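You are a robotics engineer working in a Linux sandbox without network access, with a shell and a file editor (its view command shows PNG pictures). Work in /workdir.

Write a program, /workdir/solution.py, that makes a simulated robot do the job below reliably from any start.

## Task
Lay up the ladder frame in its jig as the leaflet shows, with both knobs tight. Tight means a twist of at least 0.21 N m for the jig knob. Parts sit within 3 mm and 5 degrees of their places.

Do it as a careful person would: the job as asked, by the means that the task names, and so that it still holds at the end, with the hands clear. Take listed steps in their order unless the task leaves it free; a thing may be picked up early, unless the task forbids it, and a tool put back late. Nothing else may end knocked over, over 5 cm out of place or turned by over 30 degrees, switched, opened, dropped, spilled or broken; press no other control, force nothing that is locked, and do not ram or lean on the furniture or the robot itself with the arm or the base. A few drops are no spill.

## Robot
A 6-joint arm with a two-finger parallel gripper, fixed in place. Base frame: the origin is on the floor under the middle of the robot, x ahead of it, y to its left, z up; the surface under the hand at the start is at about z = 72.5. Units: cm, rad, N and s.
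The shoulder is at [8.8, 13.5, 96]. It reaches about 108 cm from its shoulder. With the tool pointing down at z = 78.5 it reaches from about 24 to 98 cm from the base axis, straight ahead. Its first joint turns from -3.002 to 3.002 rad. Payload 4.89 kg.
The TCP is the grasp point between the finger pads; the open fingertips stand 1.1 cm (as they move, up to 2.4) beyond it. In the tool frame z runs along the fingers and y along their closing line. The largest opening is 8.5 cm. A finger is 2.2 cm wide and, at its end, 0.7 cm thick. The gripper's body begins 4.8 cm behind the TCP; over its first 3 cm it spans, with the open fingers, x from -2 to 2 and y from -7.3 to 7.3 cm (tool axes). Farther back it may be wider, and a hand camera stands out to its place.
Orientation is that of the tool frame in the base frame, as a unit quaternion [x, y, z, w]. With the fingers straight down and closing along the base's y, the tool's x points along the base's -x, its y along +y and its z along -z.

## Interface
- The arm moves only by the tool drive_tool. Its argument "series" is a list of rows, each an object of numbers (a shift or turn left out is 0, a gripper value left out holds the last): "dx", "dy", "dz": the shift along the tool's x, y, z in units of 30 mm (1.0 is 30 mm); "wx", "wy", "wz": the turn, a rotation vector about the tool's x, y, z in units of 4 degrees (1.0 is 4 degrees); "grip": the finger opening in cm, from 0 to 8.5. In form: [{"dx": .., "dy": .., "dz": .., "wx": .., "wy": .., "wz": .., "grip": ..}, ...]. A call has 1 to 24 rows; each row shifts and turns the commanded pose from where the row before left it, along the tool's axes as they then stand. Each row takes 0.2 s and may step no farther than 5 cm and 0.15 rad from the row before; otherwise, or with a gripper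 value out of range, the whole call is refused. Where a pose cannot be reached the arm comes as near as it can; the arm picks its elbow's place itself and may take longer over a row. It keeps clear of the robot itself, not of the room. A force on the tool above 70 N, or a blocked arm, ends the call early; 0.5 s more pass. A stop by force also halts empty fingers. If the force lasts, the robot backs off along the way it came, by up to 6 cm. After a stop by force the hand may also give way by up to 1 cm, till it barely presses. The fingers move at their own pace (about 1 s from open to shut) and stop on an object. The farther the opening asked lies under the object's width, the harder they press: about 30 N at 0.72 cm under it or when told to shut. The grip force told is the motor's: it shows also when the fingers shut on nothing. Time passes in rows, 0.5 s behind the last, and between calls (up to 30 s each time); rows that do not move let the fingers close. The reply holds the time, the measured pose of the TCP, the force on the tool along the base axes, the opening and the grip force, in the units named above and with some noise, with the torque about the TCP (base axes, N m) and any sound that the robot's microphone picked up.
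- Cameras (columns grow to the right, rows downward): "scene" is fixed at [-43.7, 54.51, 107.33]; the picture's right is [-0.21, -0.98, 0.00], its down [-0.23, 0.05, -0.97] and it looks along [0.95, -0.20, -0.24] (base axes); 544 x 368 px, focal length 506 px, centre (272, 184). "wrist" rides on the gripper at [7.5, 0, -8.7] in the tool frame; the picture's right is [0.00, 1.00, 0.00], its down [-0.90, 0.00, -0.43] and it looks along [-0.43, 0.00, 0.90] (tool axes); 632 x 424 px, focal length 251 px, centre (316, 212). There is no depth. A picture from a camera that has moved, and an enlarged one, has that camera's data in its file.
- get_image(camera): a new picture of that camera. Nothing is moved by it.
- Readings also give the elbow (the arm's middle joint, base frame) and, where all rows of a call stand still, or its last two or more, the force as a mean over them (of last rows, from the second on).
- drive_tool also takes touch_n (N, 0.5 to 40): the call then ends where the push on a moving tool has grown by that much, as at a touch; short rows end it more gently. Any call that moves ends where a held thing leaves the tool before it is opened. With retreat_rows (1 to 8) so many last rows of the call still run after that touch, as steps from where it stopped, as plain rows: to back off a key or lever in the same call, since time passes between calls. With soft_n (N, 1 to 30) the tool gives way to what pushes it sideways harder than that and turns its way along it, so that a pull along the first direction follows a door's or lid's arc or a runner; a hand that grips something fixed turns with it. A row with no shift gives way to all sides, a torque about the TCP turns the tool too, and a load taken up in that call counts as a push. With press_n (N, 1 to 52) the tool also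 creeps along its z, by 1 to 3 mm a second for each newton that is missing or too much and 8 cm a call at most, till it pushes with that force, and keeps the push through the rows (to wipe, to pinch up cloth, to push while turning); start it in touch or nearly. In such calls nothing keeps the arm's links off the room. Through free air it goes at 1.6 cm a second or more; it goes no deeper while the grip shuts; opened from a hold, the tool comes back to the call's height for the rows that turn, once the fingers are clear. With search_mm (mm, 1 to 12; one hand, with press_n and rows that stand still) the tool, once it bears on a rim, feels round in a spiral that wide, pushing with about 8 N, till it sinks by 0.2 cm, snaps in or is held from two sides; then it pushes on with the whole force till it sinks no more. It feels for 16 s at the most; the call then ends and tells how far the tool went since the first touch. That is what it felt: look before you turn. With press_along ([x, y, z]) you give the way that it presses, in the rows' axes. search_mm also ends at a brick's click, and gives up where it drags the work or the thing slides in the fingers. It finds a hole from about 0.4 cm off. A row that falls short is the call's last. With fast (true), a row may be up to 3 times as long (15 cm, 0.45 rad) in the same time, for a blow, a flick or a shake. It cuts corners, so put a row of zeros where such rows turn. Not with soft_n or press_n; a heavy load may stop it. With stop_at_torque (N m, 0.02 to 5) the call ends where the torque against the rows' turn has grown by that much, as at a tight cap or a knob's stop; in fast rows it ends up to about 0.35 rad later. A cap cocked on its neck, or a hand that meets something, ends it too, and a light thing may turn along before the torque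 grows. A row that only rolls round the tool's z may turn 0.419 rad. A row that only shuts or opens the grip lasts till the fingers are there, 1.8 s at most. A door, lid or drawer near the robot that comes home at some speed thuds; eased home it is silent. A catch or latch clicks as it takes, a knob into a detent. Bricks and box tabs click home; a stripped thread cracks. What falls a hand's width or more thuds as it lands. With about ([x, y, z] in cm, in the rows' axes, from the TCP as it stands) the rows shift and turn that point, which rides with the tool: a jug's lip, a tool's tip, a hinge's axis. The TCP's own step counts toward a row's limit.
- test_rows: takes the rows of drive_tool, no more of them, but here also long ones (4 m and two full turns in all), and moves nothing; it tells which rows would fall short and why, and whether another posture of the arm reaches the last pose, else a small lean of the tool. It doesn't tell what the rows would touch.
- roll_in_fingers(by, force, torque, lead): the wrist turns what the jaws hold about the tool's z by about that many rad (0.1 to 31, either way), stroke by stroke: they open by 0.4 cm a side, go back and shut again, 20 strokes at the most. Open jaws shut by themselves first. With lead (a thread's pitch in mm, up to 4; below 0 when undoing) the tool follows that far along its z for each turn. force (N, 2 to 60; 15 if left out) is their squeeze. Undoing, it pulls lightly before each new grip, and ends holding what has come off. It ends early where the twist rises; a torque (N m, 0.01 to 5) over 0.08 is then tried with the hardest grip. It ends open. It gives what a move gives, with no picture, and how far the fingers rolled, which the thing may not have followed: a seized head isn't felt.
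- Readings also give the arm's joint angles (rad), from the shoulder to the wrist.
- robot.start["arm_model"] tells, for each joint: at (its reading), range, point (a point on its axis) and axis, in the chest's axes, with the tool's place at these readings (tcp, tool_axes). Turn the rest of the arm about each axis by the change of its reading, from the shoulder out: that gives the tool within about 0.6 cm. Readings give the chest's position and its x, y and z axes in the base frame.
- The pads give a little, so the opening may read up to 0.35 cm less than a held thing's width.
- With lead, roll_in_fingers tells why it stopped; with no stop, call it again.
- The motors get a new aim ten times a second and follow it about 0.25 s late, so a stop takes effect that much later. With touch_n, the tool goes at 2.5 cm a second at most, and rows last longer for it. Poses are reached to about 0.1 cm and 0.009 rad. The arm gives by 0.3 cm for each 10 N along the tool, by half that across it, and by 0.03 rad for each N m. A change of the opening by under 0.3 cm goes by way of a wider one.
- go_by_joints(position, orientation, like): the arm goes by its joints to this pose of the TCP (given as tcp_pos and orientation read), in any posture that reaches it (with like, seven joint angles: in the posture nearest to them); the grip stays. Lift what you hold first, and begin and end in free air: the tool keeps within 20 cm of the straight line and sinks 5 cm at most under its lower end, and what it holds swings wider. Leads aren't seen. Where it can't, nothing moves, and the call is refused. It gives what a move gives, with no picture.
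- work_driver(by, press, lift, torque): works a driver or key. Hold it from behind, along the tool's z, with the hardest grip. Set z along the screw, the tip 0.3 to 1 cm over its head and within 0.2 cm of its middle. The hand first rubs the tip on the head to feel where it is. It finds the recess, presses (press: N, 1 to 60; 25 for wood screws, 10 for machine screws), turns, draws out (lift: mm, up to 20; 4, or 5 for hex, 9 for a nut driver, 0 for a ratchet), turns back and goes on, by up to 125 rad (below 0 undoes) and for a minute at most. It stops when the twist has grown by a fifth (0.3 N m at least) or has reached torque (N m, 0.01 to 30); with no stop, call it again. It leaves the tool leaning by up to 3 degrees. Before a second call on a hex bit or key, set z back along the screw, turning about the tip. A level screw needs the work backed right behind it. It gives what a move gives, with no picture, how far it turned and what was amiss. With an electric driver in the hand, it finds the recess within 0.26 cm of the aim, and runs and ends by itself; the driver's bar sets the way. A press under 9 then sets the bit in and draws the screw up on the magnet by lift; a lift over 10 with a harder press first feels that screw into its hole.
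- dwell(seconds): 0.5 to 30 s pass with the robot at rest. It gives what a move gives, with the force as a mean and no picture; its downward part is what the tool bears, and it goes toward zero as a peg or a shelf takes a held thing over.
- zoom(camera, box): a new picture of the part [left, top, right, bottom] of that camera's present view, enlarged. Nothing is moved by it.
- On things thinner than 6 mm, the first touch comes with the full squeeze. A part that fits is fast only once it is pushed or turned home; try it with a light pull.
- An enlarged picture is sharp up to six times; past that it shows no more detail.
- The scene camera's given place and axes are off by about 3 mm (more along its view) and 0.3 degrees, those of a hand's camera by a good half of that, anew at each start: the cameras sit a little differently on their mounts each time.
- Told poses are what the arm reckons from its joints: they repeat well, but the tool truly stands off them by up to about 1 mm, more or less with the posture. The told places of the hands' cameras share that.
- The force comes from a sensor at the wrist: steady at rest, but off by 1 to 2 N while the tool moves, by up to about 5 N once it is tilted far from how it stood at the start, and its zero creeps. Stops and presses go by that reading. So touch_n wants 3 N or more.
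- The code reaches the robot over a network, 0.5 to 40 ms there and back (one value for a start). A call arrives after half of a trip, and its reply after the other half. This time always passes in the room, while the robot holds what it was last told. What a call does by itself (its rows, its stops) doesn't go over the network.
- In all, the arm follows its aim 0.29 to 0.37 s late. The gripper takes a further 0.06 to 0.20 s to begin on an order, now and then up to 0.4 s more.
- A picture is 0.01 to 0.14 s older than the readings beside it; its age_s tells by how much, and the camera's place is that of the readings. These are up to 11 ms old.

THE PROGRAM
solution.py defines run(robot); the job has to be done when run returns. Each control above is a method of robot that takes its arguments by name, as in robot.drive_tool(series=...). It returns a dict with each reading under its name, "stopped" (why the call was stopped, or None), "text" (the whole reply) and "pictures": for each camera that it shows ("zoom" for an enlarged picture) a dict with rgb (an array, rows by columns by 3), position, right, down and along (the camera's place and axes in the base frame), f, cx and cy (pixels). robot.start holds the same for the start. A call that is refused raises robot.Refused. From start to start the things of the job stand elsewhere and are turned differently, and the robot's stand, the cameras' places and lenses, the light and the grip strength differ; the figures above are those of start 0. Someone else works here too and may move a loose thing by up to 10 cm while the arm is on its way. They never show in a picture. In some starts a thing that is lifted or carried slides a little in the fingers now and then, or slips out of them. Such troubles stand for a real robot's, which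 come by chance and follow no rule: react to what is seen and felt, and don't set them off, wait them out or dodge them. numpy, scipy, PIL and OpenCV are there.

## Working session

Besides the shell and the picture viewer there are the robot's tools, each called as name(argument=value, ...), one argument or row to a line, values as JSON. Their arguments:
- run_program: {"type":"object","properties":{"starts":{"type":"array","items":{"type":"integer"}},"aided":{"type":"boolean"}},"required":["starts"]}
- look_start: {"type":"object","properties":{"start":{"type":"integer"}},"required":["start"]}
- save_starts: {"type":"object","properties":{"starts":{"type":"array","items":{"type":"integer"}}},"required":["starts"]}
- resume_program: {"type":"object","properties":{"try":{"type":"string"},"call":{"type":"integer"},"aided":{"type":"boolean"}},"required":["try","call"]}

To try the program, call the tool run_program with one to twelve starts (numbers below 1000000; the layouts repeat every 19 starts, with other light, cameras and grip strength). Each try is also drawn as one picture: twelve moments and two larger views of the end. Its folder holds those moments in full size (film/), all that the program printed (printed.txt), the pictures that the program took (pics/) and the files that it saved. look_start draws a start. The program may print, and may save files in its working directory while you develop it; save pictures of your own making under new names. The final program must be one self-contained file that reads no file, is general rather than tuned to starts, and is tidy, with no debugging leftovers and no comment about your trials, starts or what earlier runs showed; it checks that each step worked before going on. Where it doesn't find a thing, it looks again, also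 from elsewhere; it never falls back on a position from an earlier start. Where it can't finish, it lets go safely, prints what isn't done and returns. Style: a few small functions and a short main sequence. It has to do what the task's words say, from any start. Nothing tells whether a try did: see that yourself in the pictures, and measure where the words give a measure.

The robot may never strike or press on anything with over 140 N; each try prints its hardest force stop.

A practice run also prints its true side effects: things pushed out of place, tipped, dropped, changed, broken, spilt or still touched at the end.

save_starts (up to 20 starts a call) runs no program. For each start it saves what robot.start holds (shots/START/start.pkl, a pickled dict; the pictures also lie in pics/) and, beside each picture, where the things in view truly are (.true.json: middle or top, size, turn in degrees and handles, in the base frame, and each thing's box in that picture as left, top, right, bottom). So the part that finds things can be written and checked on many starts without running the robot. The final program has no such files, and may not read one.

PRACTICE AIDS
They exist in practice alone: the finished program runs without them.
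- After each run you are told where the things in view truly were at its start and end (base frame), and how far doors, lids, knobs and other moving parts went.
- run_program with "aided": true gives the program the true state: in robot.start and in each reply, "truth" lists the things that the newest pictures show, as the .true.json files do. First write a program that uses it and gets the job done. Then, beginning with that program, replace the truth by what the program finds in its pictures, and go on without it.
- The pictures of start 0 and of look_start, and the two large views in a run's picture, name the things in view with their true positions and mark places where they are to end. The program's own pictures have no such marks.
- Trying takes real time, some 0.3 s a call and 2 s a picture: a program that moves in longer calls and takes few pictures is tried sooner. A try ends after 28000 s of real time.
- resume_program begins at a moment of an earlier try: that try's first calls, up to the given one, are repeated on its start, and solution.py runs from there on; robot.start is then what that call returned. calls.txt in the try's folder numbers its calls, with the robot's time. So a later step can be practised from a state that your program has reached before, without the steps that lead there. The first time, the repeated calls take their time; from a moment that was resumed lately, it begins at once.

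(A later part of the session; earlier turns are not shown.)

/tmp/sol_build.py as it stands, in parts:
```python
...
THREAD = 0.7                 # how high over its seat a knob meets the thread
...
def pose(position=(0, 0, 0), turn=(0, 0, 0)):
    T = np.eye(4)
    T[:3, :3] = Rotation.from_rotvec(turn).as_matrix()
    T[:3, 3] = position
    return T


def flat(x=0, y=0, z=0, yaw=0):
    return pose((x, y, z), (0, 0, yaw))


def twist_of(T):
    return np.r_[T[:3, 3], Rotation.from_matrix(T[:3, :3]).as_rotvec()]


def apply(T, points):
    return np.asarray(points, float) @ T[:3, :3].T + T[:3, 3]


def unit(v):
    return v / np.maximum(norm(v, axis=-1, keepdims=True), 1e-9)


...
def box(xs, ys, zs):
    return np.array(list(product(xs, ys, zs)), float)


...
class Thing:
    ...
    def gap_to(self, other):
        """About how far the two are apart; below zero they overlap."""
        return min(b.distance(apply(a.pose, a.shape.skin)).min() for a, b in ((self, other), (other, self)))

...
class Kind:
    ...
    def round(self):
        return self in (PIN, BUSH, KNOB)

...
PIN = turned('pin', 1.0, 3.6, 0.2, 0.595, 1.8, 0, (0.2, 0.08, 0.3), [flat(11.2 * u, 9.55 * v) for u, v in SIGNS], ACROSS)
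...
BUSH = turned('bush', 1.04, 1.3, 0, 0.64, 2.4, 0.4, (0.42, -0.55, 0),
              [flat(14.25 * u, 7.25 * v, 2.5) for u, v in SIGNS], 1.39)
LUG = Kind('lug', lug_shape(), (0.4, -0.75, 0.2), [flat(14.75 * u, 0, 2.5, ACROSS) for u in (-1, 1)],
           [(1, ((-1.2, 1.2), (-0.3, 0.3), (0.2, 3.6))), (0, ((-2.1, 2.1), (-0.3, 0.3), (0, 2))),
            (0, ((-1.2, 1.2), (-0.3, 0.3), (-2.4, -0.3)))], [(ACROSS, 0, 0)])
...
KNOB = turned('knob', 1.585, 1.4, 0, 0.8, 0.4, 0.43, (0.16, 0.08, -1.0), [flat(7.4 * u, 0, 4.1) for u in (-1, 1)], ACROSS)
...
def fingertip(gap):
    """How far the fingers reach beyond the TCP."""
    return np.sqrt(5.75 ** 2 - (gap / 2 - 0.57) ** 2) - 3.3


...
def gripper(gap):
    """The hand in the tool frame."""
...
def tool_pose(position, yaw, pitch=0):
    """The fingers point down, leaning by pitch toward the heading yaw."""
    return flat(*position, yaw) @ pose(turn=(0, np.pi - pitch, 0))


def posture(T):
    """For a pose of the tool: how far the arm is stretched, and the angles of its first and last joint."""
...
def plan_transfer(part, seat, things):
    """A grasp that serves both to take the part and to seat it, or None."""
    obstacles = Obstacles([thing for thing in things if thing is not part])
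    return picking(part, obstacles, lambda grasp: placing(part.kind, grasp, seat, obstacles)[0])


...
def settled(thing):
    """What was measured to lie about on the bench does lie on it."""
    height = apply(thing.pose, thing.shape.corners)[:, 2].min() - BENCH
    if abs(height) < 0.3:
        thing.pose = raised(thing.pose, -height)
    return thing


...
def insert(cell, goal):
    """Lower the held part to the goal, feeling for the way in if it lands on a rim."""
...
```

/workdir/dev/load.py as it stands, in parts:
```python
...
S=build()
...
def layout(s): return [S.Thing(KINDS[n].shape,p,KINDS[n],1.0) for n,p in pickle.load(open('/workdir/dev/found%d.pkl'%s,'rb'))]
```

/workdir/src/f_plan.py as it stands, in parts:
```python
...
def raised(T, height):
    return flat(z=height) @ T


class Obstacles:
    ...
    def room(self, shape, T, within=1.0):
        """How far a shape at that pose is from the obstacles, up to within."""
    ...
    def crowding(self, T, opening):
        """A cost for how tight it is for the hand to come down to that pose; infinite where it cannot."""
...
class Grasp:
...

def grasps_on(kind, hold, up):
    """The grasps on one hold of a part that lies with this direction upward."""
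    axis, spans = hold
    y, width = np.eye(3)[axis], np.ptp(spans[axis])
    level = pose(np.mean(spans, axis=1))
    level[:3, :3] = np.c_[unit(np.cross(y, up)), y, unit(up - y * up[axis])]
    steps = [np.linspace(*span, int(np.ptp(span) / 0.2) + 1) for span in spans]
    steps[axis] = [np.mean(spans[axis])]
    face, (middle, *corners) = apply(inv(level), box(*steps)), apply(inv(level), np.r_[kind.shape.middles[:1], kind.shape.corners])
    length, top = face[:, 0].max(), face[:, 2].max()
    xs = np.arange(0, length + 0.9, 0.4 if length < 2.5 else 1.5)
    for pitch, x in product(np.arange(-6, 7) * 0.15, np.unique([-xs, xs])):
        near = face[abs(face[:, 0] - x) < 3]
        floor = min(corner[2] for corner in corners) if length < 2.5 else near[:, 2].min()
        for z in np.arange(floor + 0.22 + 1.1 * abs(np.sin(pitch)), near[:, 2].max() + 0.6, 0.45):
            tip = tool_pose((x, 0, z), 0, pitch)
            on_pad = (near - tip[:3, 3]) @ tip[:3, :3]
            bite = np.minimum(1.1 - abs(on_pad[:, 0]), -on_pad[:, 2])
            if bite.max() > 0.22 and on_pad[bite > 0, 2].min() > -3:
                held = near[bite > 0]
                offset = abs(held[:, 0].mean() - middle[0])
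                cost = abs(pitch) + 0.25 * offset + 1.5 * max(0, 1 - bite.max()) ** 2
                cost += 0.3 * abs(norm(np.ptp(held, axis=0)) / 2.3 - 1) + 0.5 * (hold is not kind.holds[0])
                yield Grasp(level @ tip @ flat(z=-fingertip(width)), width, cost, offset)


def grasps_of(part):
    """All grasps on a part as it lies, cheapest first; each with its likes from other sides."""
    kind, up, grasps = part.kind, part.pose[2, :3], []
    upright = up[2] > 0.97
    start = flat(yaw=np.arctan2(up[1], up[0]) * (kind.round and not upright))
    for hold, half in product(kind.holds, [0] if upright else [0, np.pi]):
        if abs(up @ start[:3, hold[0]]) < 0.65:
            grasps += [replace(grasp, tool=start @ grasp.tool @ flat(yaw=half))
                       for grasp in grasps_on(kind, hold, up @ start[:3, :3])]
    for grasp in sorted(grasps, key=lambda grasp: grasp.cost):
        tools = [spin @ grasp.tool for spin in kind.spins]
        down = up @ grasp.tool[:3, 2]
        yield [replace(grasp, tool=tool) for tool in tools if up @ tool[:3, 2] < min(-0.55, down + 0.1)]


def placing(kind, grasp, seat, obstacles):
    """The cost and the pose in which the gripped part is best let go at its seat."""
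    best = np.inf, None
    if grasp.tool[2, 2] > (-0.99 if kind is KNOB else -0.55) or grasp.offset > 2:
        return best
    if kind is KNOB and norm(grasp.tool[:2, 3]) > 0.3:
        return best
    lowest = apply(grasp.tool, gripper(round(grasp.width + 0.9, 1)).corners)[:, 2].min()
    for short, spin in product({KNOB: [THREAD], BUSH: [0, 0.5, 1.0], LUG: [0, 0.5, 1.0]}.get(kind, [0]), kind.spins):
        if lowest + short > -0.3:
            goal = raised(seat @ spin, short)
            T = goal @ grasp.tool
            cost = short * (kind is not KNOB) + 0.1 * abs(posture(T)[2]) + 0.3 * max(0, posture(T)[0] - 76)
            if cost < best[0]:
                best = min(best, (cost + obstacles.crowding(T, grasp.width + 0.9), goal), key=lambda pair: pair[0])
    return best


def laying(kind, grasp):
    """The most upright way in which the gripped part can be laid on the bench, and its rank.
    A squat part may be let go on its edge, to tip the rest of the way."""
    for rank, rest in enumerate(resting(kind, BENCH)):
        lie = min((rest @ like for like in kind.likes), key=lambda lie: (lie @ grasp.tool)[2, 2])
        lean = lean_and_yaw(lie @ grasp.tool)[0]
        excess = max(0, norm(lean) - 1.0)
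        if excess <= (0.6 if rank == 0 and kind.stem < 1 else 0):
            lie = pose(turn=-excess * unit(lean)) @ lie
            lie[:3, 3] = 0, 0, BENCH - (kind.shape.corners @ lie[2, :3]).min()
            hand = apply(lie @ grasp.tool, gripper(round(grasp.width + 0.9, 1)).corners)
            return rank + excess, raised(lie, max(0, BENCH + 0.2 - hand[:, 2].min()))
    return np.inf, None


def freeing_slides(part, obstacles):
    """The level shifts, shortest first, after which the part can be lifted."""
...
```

```bash
cd /workdir && python - <<'E'
import re
p='src/f_plan.py'; s=open(p).read()
a=s.index('def grasps_on'); b=s.index('def placing')
s=s[:a]+'''def grasps_on(kind, hold, up):
    """The grasps on one hold of a part that lies with this direction upward."""
    axis, spans = hold
    y, width = np.eye(3)[axis], np.ptp(spans[axis])
    level = pose(np.mean(spans, axis=1))
    level[:3, :3] = np.c_[unit(np.cross(y, up)), y, unit(up - y * up[axis])]
    steps = [np.linspace(*span, int(np.ptp(span) / 0.2) + 1) for span in spans]
    steps[axis] = [np.mean(spans[axis])]
    face, middle, corners = (apply(inv(level), points) for points in (box(*steps), kind.shape.middles[0], kind.shape.corners))
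    length = face[:, 0].max()
    xs = np.arange(0, length + 0.9, 0.4 if length < 2.5 else 1.5)
    for pitch, x in product(np.arange(-6, 7) * 0.15, np.unique([-xs, xs])):
        near = face[abs(face[:, 0] - x) < 3]
        floor = (corners if length < 2.5 else near)[:, 2].min() + 0.22
        for z in np.unique(np.maximum(floor, np.arange(near[:, 2].min() - 0.95, near[:, 2].max(), 0.4))):
            tip = tool_pose((x, 0, z + 1.1 * abs(np.sin(pitch))), 0, pitch)
            on_pad = (near - tip[:3, 3]) @ tip[:3, :3]
            bite = np.minimum(1.1 - abs(on_pad[:, 0]), -on_pad[:, 2])
            depth = -on_pad[bite > 0, 2].min(initial=0)
            if bite.max() > 0.22 and depth < 3:
                offset = abs(near[bite > 0, 0].mean() - middle[0])
                cost = abs(pitch) + 0.25 * offset + 1.5 * max(0, 1 - bite.max()) ** 2 + 0.25 * abs(depth - 1.7)
                yield Grasp(level @ tip @ flat(z=-fingertip(width)), width, cost + 0.5 * (hold is not kind.holds[0]), offset)


def grasps_of(part):
    """All grasps on a part as it lies, cheapest first; each with its likes from other sides."""
    kind, up, grasps = part.kind, part.pose[2, :3], []
    upright = up[2] > 0.97
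    start = flat(yaw=np.arctan2(up[1], up[0]) * (kind.round and not upright))
    for hold in kind.holds:
        if abs(up @ start[:3, hold[0]]) < 0.65:
            skews = (0, -0.17, 0.17) if kind.round and hold[0] == 2 else (0,)
            options = product(grasps_on(kind, hold, up @ start[:3, :3]), [0] if upright else [0, np.pi], skews)
            grasps += [replace(grasp, tool=start @ grasp.tool @ flat(yaw=half + skew), cost=grasp.cost + 5 * abs(skew))
                       for grasp, half, skew in options]
    for grasp in sorted(grasps, key=lambda grasp: grasp.cost):
        tools = [spin @ grasp.tool for spin in kind.spins]
        down = up @ grasp.tool[:3, 2]
        yield [replace(grasp, tool=tool) for tool in tools if up @ tool[:3, 2] < min(-0.55, down + 0.1)]


'''+s[b:]
a=s.index('def placing'); b=s.index('def laying')
s=s[:a]+'''def placing(kind, grasp, seat, obstacles):
    """The cost and the pose in which the gripped part is best let go at its seat.
    A bush or a lug may be let go a little short of it, to slide home."""
    best = np.inf, None
    if grasp.offset > 2 or kind is KNOB and (grasp.tool[2, 2] > -0.99 or norm(grasp.tool[:2, 3]) > 0.3):
        return best
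    hand = gripper(round(grasp.width + 0.9, 1)).corners
    for short, like in product((0, 0.5, 1.0) if kind in (BUSH, LUG) else (0,), kind.likes):
        goal = raised(seat @ like, short + THREAD * (kind is KNOB))
        T = goal @ grasp.tool
        if T[2, 2] < -0.55 and apply(like @ grasp.tool, hand)[:, 2].min() + short > 0.1:
            cost = short + 0.1 * abs(posture(T)[2]) + 0.3 * max(0, posture(T)[0] - 76)
            if cost < best[0]:
                best = min(best, (cost + obstacles.crowding(T, grasp.width + 0.9), goal), key=lambda pair: pair[0])
    return best


'''+s[b:]
open(p,'w').write(s)
E
(python /tmp/t9.py 0 1 2 3 4 5 6 7 8 9 > /tmp/o1.txt 2>&1 &  python /tmp/t9.py 10 11 12 13 14 15 16 17 18 > /tmp/o2.txt 2>&1; wait); cat /tmp/o1.txt /tmp/o2.txt
```

```text
/tmp/t9.py:4: RuntimeWarning: invalid value encountered in arccos
  T=x.pose@g.tool; tilt=np.arccos(-T[2,2]); k=x.kind; tip=S.apply(g.tool,(0,0,S.fingertip(g.width)))
0 19s  |pi 0.1z1.9 0.1z1.9 0.0z1.9 0.1z1.9 |ra 0.3z1.4 0.3z1.4 |en 0.1z0.6 0.2z0.6 |cr 0.2z0.6 |bu 0.2z0.3 0.2z0.3 0.6t0.3z0.6 [bush 1.5t0.5Lx0.3z-0.6->[-27. -12.]] 0.3z0.2 |lu 0.1z2.0 0.1z2.0 |cl 1.8t0.3x1.8nz0.5 2.3t0.2s2.0x1.6nz0.4 |kn 0.2z0.3 [knob 0.2t0.2z-0.0->[ 42. -12.]] 0.2z0.2
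1 4s  |pi 0.1z1.9 0.1z1.9 0.0z1.9 0.1z1.9 |ra 0.3z1.4 0.3z1.4 |en 0.1z0.6 0.1z0.6 |cr 0.1z0.6 |bu 0.2z0.3 0.3z0.3 0.2z0.3 0.2z0.3 |lu 0.1z2.0 0.1z2.0 |cl 0.3z0.2 0.3z0.2 |kn 0.2z0.3 0.2z0.3
2 4s  |pi 0.1z1.9 0.1z1.9 0.1z1.9 0.1z1.9 |ra 0.3z1.4 0.3z1.4 |en 0.1z0.6 0.1z0.6 |cr 0.1z0.6 |bu 0.2z0.3 0.2z0.3 0.4t0.2z0.4 0.3z0.3 |lu 0.1z2.0 0.1z2.0 |cl 0.3z0.2 0.2z0.2 |kn 0.2z0.3 0.2z0.3
3 19s  |pi 0.1z1.9 0.1z1.9 0.1z1.9 0.0z1.9 |ra 0.3z1.4 0.3z1.4 |en 0.2z0.6 0.1z0.6 |cr 0.1z0.6 |bu 0.2z0.3 0.2z0.3 0.2z0.3 0.3z0.3 |lu 0.1z2.0 0.1z2.0 |cl 0.3z0.2 [clamp 3.0x8.4z0.2->[-30.  -6.]] 0.2z0.2 |kn 0.2z0.3 [knob 0.7t0.6z0.4->[ 42. -12.]] 0.1z0.2
4 37s  |pi 0.1z1.9 0.1z1.9 0.0z1.9 [pin 2.9Lx1.3z0.1->[-48.  -3.]] 1.4t0.6Lz1.3 |ra 0.3z1.4 0.3z1.4 |en 0.1z0.6 0.2z0.6 |cr 0.1z0.6 |bu 0.2z0.3 0.8z0.3 0.2z0.3 0.2z0.3 |lu 0.1z2.0 0.1z2.0 |cl 0.3z0.2 0.6z0.2 |kn 0.2z0.3 0.2z0.3
5 9s  |pi 0.1z1.9 0.1z1.9 0.1z1.9 0.1z1.9 |ra 0.4z1.4 0.8nz1.4 |en 0.1z0.6 0.2z0.6 |cr 0.1z0.6 |bu 0.4z0.3 0.2z0.3 0.2z0.3 0.9t0.5z0.7 |lu 0.1z2.0 0.1z2.0 |cl 0.8t0.2z0.4 2.1t0.4x1.9nz0.7 |kn 0.1z0.3 [knob 0.2t0.2z-0.0->[ 42. -12.]] 0.1z0.2
6 16s  |pi 0.1z1.9 0.1z1.9 0.1z1.9 0.1z1.9 |ra 0.3z1.4 0.3z1.4 |en 0.1z0.6 0.1z0.6 |cr 0.1z0.6 |bu 1.0z0.2 0.2z0.3 0.2z0.3 0.3z0.3 |lu 0.1z2.0 0.1z2.0 |cl 0.3z0.2 [clamp 2.5s1.2x6.0nz0.2->[-30.  -6.]] 0.2z0.2 |kn 0.2z0.3 0.2z0.3
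7 10s  |pi 0.1z1.9 0.1z1.9 0.1z1.9 0.1z1.9 |ra 0.3z1.4 0.3z1.4 |en 0.2z0.6 0.2z0.6 |cr 0.1z0.6 |bu 0.2z0.3 0.5z0.3 0.2z0.3 0.3z0.3 |lu 0.1z2.0 0.1z2.0 |cl 0.3z0.2 1.9t0.5x1.9nz0.7 |kn 0.1z0.3 [knob 0.4t0.3z0.1->[-27.   3.]] 0.1z0.2
8 41s  |pi 0.1z1.9 0.1z1.9 0.0z1.9 [pin 4.2Lw5.4z0.9->[-48.   3.]] 1.4t0.6Lz1.3 |ra 0.3z1.4 0.3z1.4 |en 0.3t0.2z0.8 0.2z1.0 |cr 0.2z0.6 |bu 1.1t0.1z0.4 0.3z0.3 0.2z0.3 0.3z0.3 |lu 0.1z2.0 0.1z2.0 |cl 0.3z0.2 0.3z0.2 |kn 0.5t0.1z0.4 [knob 0.6t0.4z0.3->[ 42. -12.]] 0.2z0.2
9 8s  |pi 0.1z1.9 0.1z1.9 0.1z1.9 0.1z1.9 |ra 0.3z1.4 0.4z1.4 |en 0.1z0.6 0.2z0.6 |cr 0.3t0.2z1.2 |bu 0.2z0.3 0.2z0.3 0.2z0.3 [clamp 0.6x1.5z0.2->[-30.   0.]] 1.5t0.5Ls0.6x0.3z1.4 |lu 0.1z2.0 0.1z2.0 |cl 0.3z0.2 0.2z0.2 |kn 0.2z0.3 0.2z0.3
/tmp/t9.py:4: RuntimeWarning: invalid value encountered in arccos
  T=x.pose@g.tool; tilt=np.arccos(-T[2,2]); k=x.kind; tip=S.apply(g.tool,(0,0,S.fingertip(g.width)))
10 13s  |pi 0.1z1.9 0.1z1.9 0.1z1.9 0.1z1.9 |ra 0.3z1.4 0.3z1.4 |en 0.1z0.6 0.2z0.6 |cr 0.1z0.6 |bu 0.2z0.3 0.2z0.3 0.2z0.3 0.3z0.3 |lu 0.1z2.0 0.1z2.0 |cl 0.8z0.6 [clamp 2.4x8.4z0.2->[-30.  -6.]] 0.2z0.2 |kn 0.2z0.3 [knob 0.4t0.3z0.1->[ 42. -12.]] 0.2z0.2
11 4s  |pi 0.1z1.9 0.1z1.9 0.1z1.9 0.1z1.9 |ra 0.3z1.4 0.3z1.4 |en 0.1z0.6 0.3t0.2z0.8 |cr 0.1z0.6 |bu 0.2z0.3 0.2z0.3 0.2z0.3 0.3z0.3 |lu 0.1z2.0 0.1z2.0 |cl 0.7x1.4z0.2 0.3z0.2 |kn 0.2z0.3 0.2z0.3
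12 5s  |pi 0.1z1.9 0.1z1.9 0.1s1.2z1.9 0.3t0.3z1.8 |ra 0.3z1.4 0.3z1.4 |en 0.1z0.6 0.1z0.6 |cr 0.1z0.6 |bu 0.2z0.3 0.2z0.3 0.2z0.3 0.5t0.1z0.4 |lu 0.1z2.0 0.1z2.0 |cl 0.6z0.2 0.3z0.2 |kn 0.2z0.3 0.2z0.3
13 10s  |pi 0.1z1.9 0.1z1.9 0.1z1.9 0.2t0.1z1.6 |ra 0.3z1.4 0.3z1.4 |en 0.3t0.2z0.8 0.2z0.6 |cr 0.2z0.6 |bu 0.4t0.2z0.4 0.2z0.3 0.4t0.2z0.4 0.9t0.5z0.7 |lu 0.1z2.0 0.3t0.2z2.2 |cl 0.5z0.2 0.3z0.2 |kn 0.1z0.3 [knob 0.6t0.5z0.3->[-27.  -3.]] 0.1z0.2
14 7s  |pi 0.1z1.9 0.1z1.9 0.1z1.9 0.1z1.9 |ra 0.3z1.4 0.3z1.4 |en 0.1z0.6 0.2z0.6 |cr 0.1z0.6 |bu 0.2z0.3 0.2z0.3 0.2z0.3 0.3z0.3 |lu 0.1z2.0 0.1z2.0 |cl 0.3z0.2 0.3s2.0z0.2 |kn 0.1z0.3 [knob 0.2t0.1z-0.0->[39. -9.]] 0.1z0.2
15 6s  |pi 0.1s0.6z1.9 0.1z1.9 0.1z1.9 0.1z1.9 |ra 0.4z1.4 0.7z1.4 |en 0.1z0.6 0.2z0.6 |cr 0.1z0.6 |bu 0.2z0.3 0.2z0.3 0.2z0.3 1.5t0.5Lx0.3z1.4 |lu 0.1z2.0 0.1z2.0 |cl 0.3z0.2 0.5z0.2 |kn 0.2z0.3 0.2z0.3
16 18s  |pi 0.1z1.9 0.1z1.9 0.1z1.9 0.1z1.9 |ra 0.3z1.4 0.5z1.4 |en 0.1z0.6 0.2z0.6 |cr 0.3z0.6 |bu 0.2z0.3 0.2z0.3 0.2z0.3 1.1t0.1z0.4 |lu 0.1z2.0 0.1z2.0 |cl 0.3z0.2 0.7z0.2 |kn 0.1z0.3 [knob 0.2t0.1z-0.0->[-27.   3.]] 0.1z0.2
17 10s  |pi 0.1z1.9 0.1z1.9 0.2z2.3 0.3t0.2z1.2 |ra 0.3z1.4 0.3z1.4 |en 0.1z0.6 0.1z0.6 |cr 0.1z0.6 |bu 0.2z0.3 0.4t0.2z0.4 0.6t0.3z0.6 1.7t0.9z1.1 |lu 0.1z2.0 0.1z2.0 |cl 1.1t0.2x1.6z0.4 0.3z0.2 |kn 0.2z0.3 0.2z0.3
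18 9s  |pi 0.1z1.9 0.0z1.9 0.1z1.9 0.1s0.6z1.9 |ra 0.3z1.4 0.3z1.4 |en 0.1z0.6 0.1z0.6 |cr 0.1z0.6 |bu 0.2z0.3 0.2z0.3 0.2z0.3 1.1t0.6z0.9 |lu 0.1z2.0 0.1z2.0 |cl 0.3z0.2 0.3z0.2 |kn 0.2z0.3 [knob 0.6t0.5z0.3->[ 42. -12.]] 0.1z0.2
```

```bash
cd /workdir && cat > /tmp/t21.py <<'E'
import sys,time; sys.path.insert(0,'/workdir/dev')
from load import *
for s in (12,15,18):
    th=layout(s); J=th[0].pose
    for x in th[1:]: S.settled(x)
    for x in th:
        if x.kind is S.PIN:
            ob=S.Obstacles([y for y in th if y is not x])
            sl=next(S.freeing_slides(x,ob),None)
            if sl is None or sl[:2,3].any():
                print(s,S.twist_of(np.linalg.inv(J)@x.pose).round(2),[(y.kind.name,round(x.gap_to(y),2),S.twist_of(np.linalg.inv(J)@y.pose).round(2)) for y in th if y is not x and x.gap_to(y)<1],[round(ob.room(x.kind.body,S.raised(x.pose,h)),2) for h in (0,.3,1,2,3,4.5)])
E
python /tmp/t21.py; sed -n 1,12p src/f_plan.py >/dev/null; grep -n "def " src/f_plan.py
```

```text
5:def raised(T, height):
10:    def __init__(self, things):
16:    def room(self, shape, T, within=1.0):
28:    def crowding(self, T, opening):
49:def grasps_on(kind, hold, up):
74:def grasps_of(part):
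91:def placing(kind, grasp, seat, obstacles):
108:def laying(kind, grasp):
123:def freeing_slides(part, obstacles):
135:def picking(part, obstacles, further_cost):
159:def plan_transfer(part, seat, things):
165:def plan_lift(part, things):
171:def parking(part, grasp, jig, things):
```

```bash
cd /workdir && cat > /tmp/t21.py <<'E'
import sys,time; sys.path.insert(0,'/workdir/dev')
from load import *
for s in (12,15,18):
    th=layout(s); J=th[0].pose
    for x in th[1:]: S.settled(x)
    for x in th:
        if x.kind is S.PIN:
            g=S.plan_transfer(x,J@S.PIN.seats[0],th)
            ob=S.Obstacles([y for y in th if y is not x])
            if g and g.slide[:2,3].any():
                T=x.pose@g.tool
                print(s,S.twist_of(np.linalg.inv(J)@x.pose).round(2),g.slide[:2,3],[q[:2,3] for q in list(S.freeing_slides(x,ob))[:2]],ob.crowding(T,g.width),ob.crowding(T,g.opening),S.posture(T),S.posture(S.raised(T,12)),[(y.kind.name,round(x.gap_to(y),2)) for y in th if y is not x and x.gap_to(y)<1],[round(ob.room(x.kind.body,S.raised(x.pose,h)),2) for h in (0,.3,1,2,3,4.5)])
E
python /tmp/t21.py
```

```text
12 [ 11.11 -13.07  -1.75   0.01  -0.    -0.02] [-1.039 -0.6  ] [array([0., 0.]), array([-0.6,  0. ])] inf 0.014797941462251092 (np.float64(46.613041324814645), np.float64(0.2564246831629235), np.float64(0.014709546297955404)) (np.float64(49.77416724066784), np.float64(0.2564246831629235), np.float64(0.014709546297955404)) [('jig', np.float64(0.07))] [np.float64(0.08), np.float64(0.07), np.float64(0.07), np.float64(0.26), np.float64(1.0), np.float64(1.0)]
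15 [20.05 -0.52 -1.78 -0.01  0.    0.02] [ 0.3  -0.52] [array([0., 0.]), array([0.6, 0. ])] inf 0.028873854763099623 (np.float64(47.799644832188946), np.float64(0.10398756220491384), np.float64(0.34897779109010363)) (np.float64(50.90481895899029), np.float64(0.10398756220491384), np.float64(0.34897779109010363)) [('jig', np.float64(0.56))] [np.float64(0.55), np.float64(0.55), np.float64(0.55), np.float64(0.55), np.float64(1.0), np.float64(1.0)]
18 [10.7  13.72 -1.78  0.01  0.   -0.05] [0.6 0. ] [array([0., 0.]), array([0.6, 0. ])] inf 0.03383946374412485 (np.float64(70.4793126166572), np.float64(0.2892187648296935), np.float64(0.08214083003459272)) (np.float64(72.60613774564334), np.float64(0.2892187648296935), np.float64(0.08214083003459272)) [('jig', np.float64(0.71))] [np.float64(0.71), np.float64(0.71), np.float64(0.72), np.float64(0.72), np.float64(1.0), np.float64(1.0)]
```

```bash
cd /workdir && grep -h " grip " runs/015_start*/printed.txt | awk '{print $3}' | sort -n | uniq -c | tr '\n' ';'; echo; grep -h -A2 "seen rail" runs/015_start0/printed.txt; grep -h "rolled" runs/015_start0/printed.txt | cut -c1-300; grep -h TROUBLE runs/015*/printed.txt | cut -c1-220; ls runs/015_start0 | head -30; ls runs/015_start0/pics | head; cat /tmp/inhand.py
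```

```text
      1 0.0;      6 0.6;      4 0.61;      2 1.93;      1 1.94;      9 1.95;      4 1.96;     10 1.98;      6 2.0;      4 2.01;      1 2.05;      6 2.08;      5 2.09;     16 2.47;      3 2.48;      5 2.51;      9 2.52;      1 3.07;      4 3.08;      2 3.12;      1 3.19;      2 3.2;      1 3.87;      1 3.93;      1 5.49;
 171 seen rail 0.89 [-0.03 -0.02 -0.03 -0.   -0.   -0.  ] grasp 0.28 [-30.3    0.27  -0.02   2.34  -2.09  -0.01]
 179 grip 2.47 29.7 [-0.1   0.02  0.01  0.   -0.    0.  ] [-0.1, 0.0, 1.4] [-0.29, 0.19, 0.01]
 185 in hand [0.92] [-0.02  0.03  0.12  0.    0.   -0.  ] 2.47 [0.3, 0.7, -3.4] [-0.1, 0.07, 0.02]
--
 203 seen rail 0.9 [-0.02 -0.05 -0.03 -0.    0.   -0.  ] grasp 0.27 [-23.51  -2.02  -0.02   2.22  -2.22  -0.01]
 212 grip 2.47 29.8 [-0.05  0.11  0.01  0.   -0.    0.  ] [-0.8, -0.7, 1.5] [-0.01, -0.07, 0.04]
 218 in hand [0.91] [-0.05  0.01  0.16  0.    0.02 -0.  ] 2.47 [-0.1, 0.3, -3.5] [-0.04, 0.01, 0.03]
   rolled [49.69 31.76 83.32] 4.71 None [0.02, -0.07, 0.01]  | fingers rolled: 18.151 | strokes: 7
   rolled [49.57 31.78 83.01] 4.71 None [0.05, -0.06, -0.02]  | fingers rolled: 15.708 | strokes: 6
   rolled [49.66 31.75 82.97] 4.71 the twist at the wrist rose to the torque asked for [0.04, -0.02, 0.0]  | fingers rolled: 4.398 | strokes: 4 | stopped: the twist at the wrist rose to the torque asked for
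   rolled [60.12 21.28 83.29] 4.71 None [0.04, -0.18, -0.01]  | fingers rolled: 18.5 | strokes: 7
   rolled [60.07 21.24 83.15] 4.71 None [0.03, -0.09, -0.02]  | fingers rolled: 15.708 | strokes: 6
   rolled [60.1  21.26 83.16] 4.71 the twist at the wrist rose to the torque asked for [-0.02, -0.01, 0.0]  | fingers rolled: 3.962 | strokes: 4 | stopped: the twist at the wrist rose to the torque asked for
 305 TROUBLE 3.95 [ 71.21 -10.88  77.12]  | stopped in row 12: the force on the tool changed by as much as was asked; the commanded pose now lies on the row's line, as far along as the tool got
 155 TROUBLE 0.0 [79.31 -0.69 81.61]  | stopped in row 6: the held thing left the tool; the commanded pose is now the measured one
 238 TROUBLE 0.0 [36.72 55.29 79.42] -0.0001, 1.0]] | stopped in row 1: the held thing left the tool; the commanded pose is now the measured one
 264 TROUBLE 0.0 [39.45 51.16 87.54] .0001, -0.0002, 1.0]] | stopped in row 8: the held thing left the tool; the commanded pose is now the measured one
 537 TROUBLE 0.0 [75.17 35.24 85.99] , 1.0]] | stopped in row 8: the held thing left the tool; the commanded pose is now the measured one
 562 TROUBLE 5.15 [71.9  27.55 75.03] 
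  70 TROUBLE 0.0 [84.08 36.36 81.41]  0.0001, 1.0]] | stopped in row 1: the held thing left the tool; the commanded pose is now the measured one
 297 TROUBLE 1.98 [67.29 38.69 81.42] 
 478 TROUBLE 3.88 [35.77 80.81 75.89] 
  74 TROUBLE 0.0 [34.65 41.84 89.59]  0.0005, 1.0]] | stopped in row 18: the held thing left the tool; the commanded pose is now the measured one
 166 TROUBLE 4.48 [49.07 26.   89.4 ] 
 175 TROUBLE 8.48 [56.86 32.45 96.34] , 1.0]]
 185 TROUBLE 8.48 [56.78 32.5  96.34] , 1.0]]
 194 TROUBLE 8.48 [56.83 32.4  96.34] , 1.0]]
 204 TROUBLE 8.48 [56.82 32.38 96.4 ] , 1.0]]
 143 TROUBLE 4.47 [59.46 29.52 89.45] 
 296 TROUBLE 1.95 [70.73 41.82 81.36] 
 436 TROUBLE 1.95 [70.48 41.22 81.49] 
 576 TROUBLE 1.95 [70.86 41.88 81.4 ] 
 559 TROUBLE 0.6 [44.41 50.93 85.04] 
 737 TROUBLE 0.6 [65.45 30.4  84.92] 
calls.txt
film
film.png
pics
printed.txt
solution.py
state_0044.5.pkl
state_0083.2.pkl
state_0113.1.pkl
state_0139.3.pkl
state_0166.7.pkl
state_0198.4.pkl
state_0230.0.pkl
state_0266.8.pkl
state_0295.7.pkl
state_0353.9.pkl
state_0384.2.pkl
state_0414.5.pkl
state_0444.2.pkl
state_0506.4.pkl
state_0536.6.pkl
state_0590.4.pkl
state_0620.8.pkl
state_0654.2.pkl
state_0853.3.pkl
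000_scene.json
000_scene.png
000_wrist.json
000_wrist.png
004_wrist.json
004_wrist.png
007_wrist.json
007_wrist.png
009_wrist.json
009_wrist.png
import re,sys,numpy as np,collections
for d in sys.argv[1:]:
    kind=None; first=True; out=[]
    for l in open(d+'/printed.txt'):
        m=re.match(r'\s*(\d+) seen ([a-z ]+) ',l)
        if m: kind=m.group(2); first=True
        m=re.match(r'\s*(\d+) in hand \[(.*?)\] \[(.*?)\]',l)
        if m:
            v=np.array(m.group(3).split(),float)
            if first: out.append('%s%s(%.2f,%.2f,%.2f)'%(kind[:2],m.group(1),v[0],v[2],v[4]))
            first=False
    print(d[-8:],' '.join(out))
```

```bash
cd /workdir && cat /tmp/t8.py /tmp/t7.py | head -70; python -c "
import json,glob
f=sorted(glob.glob('shots/8/pics/*wrist.true.json'))[0]
print(json.dumps(json.load(open(f)))[:1500])"
```

```text
import sys,time,pickle; sys.path.insert(0,'/workdir/dev')
from load import *
lens=S.pose((-0.186,0.009,-0.327),(0.001,0.001,-0.003))
fs=sorted(glob.glob('runs/011_start1/pics/*_wrist.png'))[-5:]; zs=sorted(glob.glob('runs/011_start1/pics/*_zoom.png'))
rows=[]
for i,g in ((0,.59),(2,3.2),(4,8.46)):
    rows.append(np.hstack([cv2.resize(draw(view(f,lens,g),[],hand=True),(948,636),interpolation=cv2.INTER_AREA) for f in (fs[i],zs[i])]))
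cv2.imwrite('/tmp/m.png',np.vstack(rows))
import sys,time,pickle; sys.path.insert(0,'/workdir/dev')
from load import *
for s in range(19):
    d=rundir(s); lens=np.eye(4); fs=sorted(glob.glob(d+'/pics/*_wrist.png'))[1:-13]; _,_,jig=calibrated(s); line=''
    for n in range(1,len(fs)+1):
        V=[view(f,lens) for f in fs[:n]]; t=time.time()
        ch=S.Chart(V,S.flat(*V[0].camera[:2,3]*1.25,S.BENCH),(120,120),[])
        g=ch.find([S.JIG],[],lambda k:[0])
        line+=' | %.2f err %.2f %.3f %.0fs'%(g[0].score,np.linalg.norm(g[0].place-jig.place),S.wrap(2*(S.heading(g[0].pose)-S.heading(jig.pose)))/2,time.time()-t) if g else ' none'
    print(s,pickle.load(open('/workdir/shots/%d/start.pkl'%s,'rb'))['tcp_pos'],line,flush=True)
{"time_s": 0.0, "things": [{"name": "jig pin", "centre": [43.2, 31.4, 75.2], "size": [2.0, 2.0, 5.4], "yaw": 86.0, "tilt": 0, "foot_top_z": [72.5, 77.9], "box": [377, 92, 397, 107]}, {"name": "flanged bush", "centre": [88.1, 19.7, 74.3], "size": [2.1, 2.1, 3.7], "yaw": 166.0, "tilt": 0, "foot_top_z": [72.5, 76.2], "box": [306, 305, 315, 323]}, {"name": "jig pin", "centre": [58.2, 12.5, 75.2], "size": [2.0, 2.0, 5.4], "yaw": -36.0, "tilt": 0, "foot_top_z": [72.5, 77.9], "box": [259, 185, 274, 203]}, {"name": "flanged bush", "centre": [71.3, 49.7, 74.4], "size": [2.1, 2.1, 3.7], "yaw": 147.0, "tilt": 0, "foot_top_z": [72.5, 76.2], "box": [456, 251, 469, 261]}, {"name": "jig pin", "centre": [51.1, 24.6, 76.4], "size": [2.0, 2.0, 5.4], "yaw": -162.0, "tilt": 0, "foot_top_z": [73.7, 79.1], "box": [332, 146, 346, 163]}, {"name": "flanged bush", "centre": [94.5, 13.6, 74.3], "size": [2.1, 2.1, 3.7], "yaw": 45.0, "tilt": 0, "foot_top_z": [72.5, 76.2], "box": [280, 324, 290, 342]}, {"name": "jig pin", "centre": [74.2, 31.5, 73.5], "size": [2.0, 2.0, 5.4],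 "yaw": 118.0, "tilt": 90, "foot_top_z": [72.1, 74.9], "box": [359, 250, 375, 273]}, {"name": "flanged bush", "centre": [86.4, 39.6, 74.3], "size": [2.1, 2.1, 3.7], "yaw": 92.0, "tilt": 0, "foot_top_z": [72.5, 76.2], "box": [393, 300, 405, 317]}, {"name": "side rail", "centre": [40.1, 60.1, 73.7], "size": [32.0, 2.5, 2.5], "yaw": 42.0, "tilt": 0, "foot_top_z": [72.5, 75.0], "box": [525, 0, 624, 161]}, {"name": "slotted end tube", "cen
```

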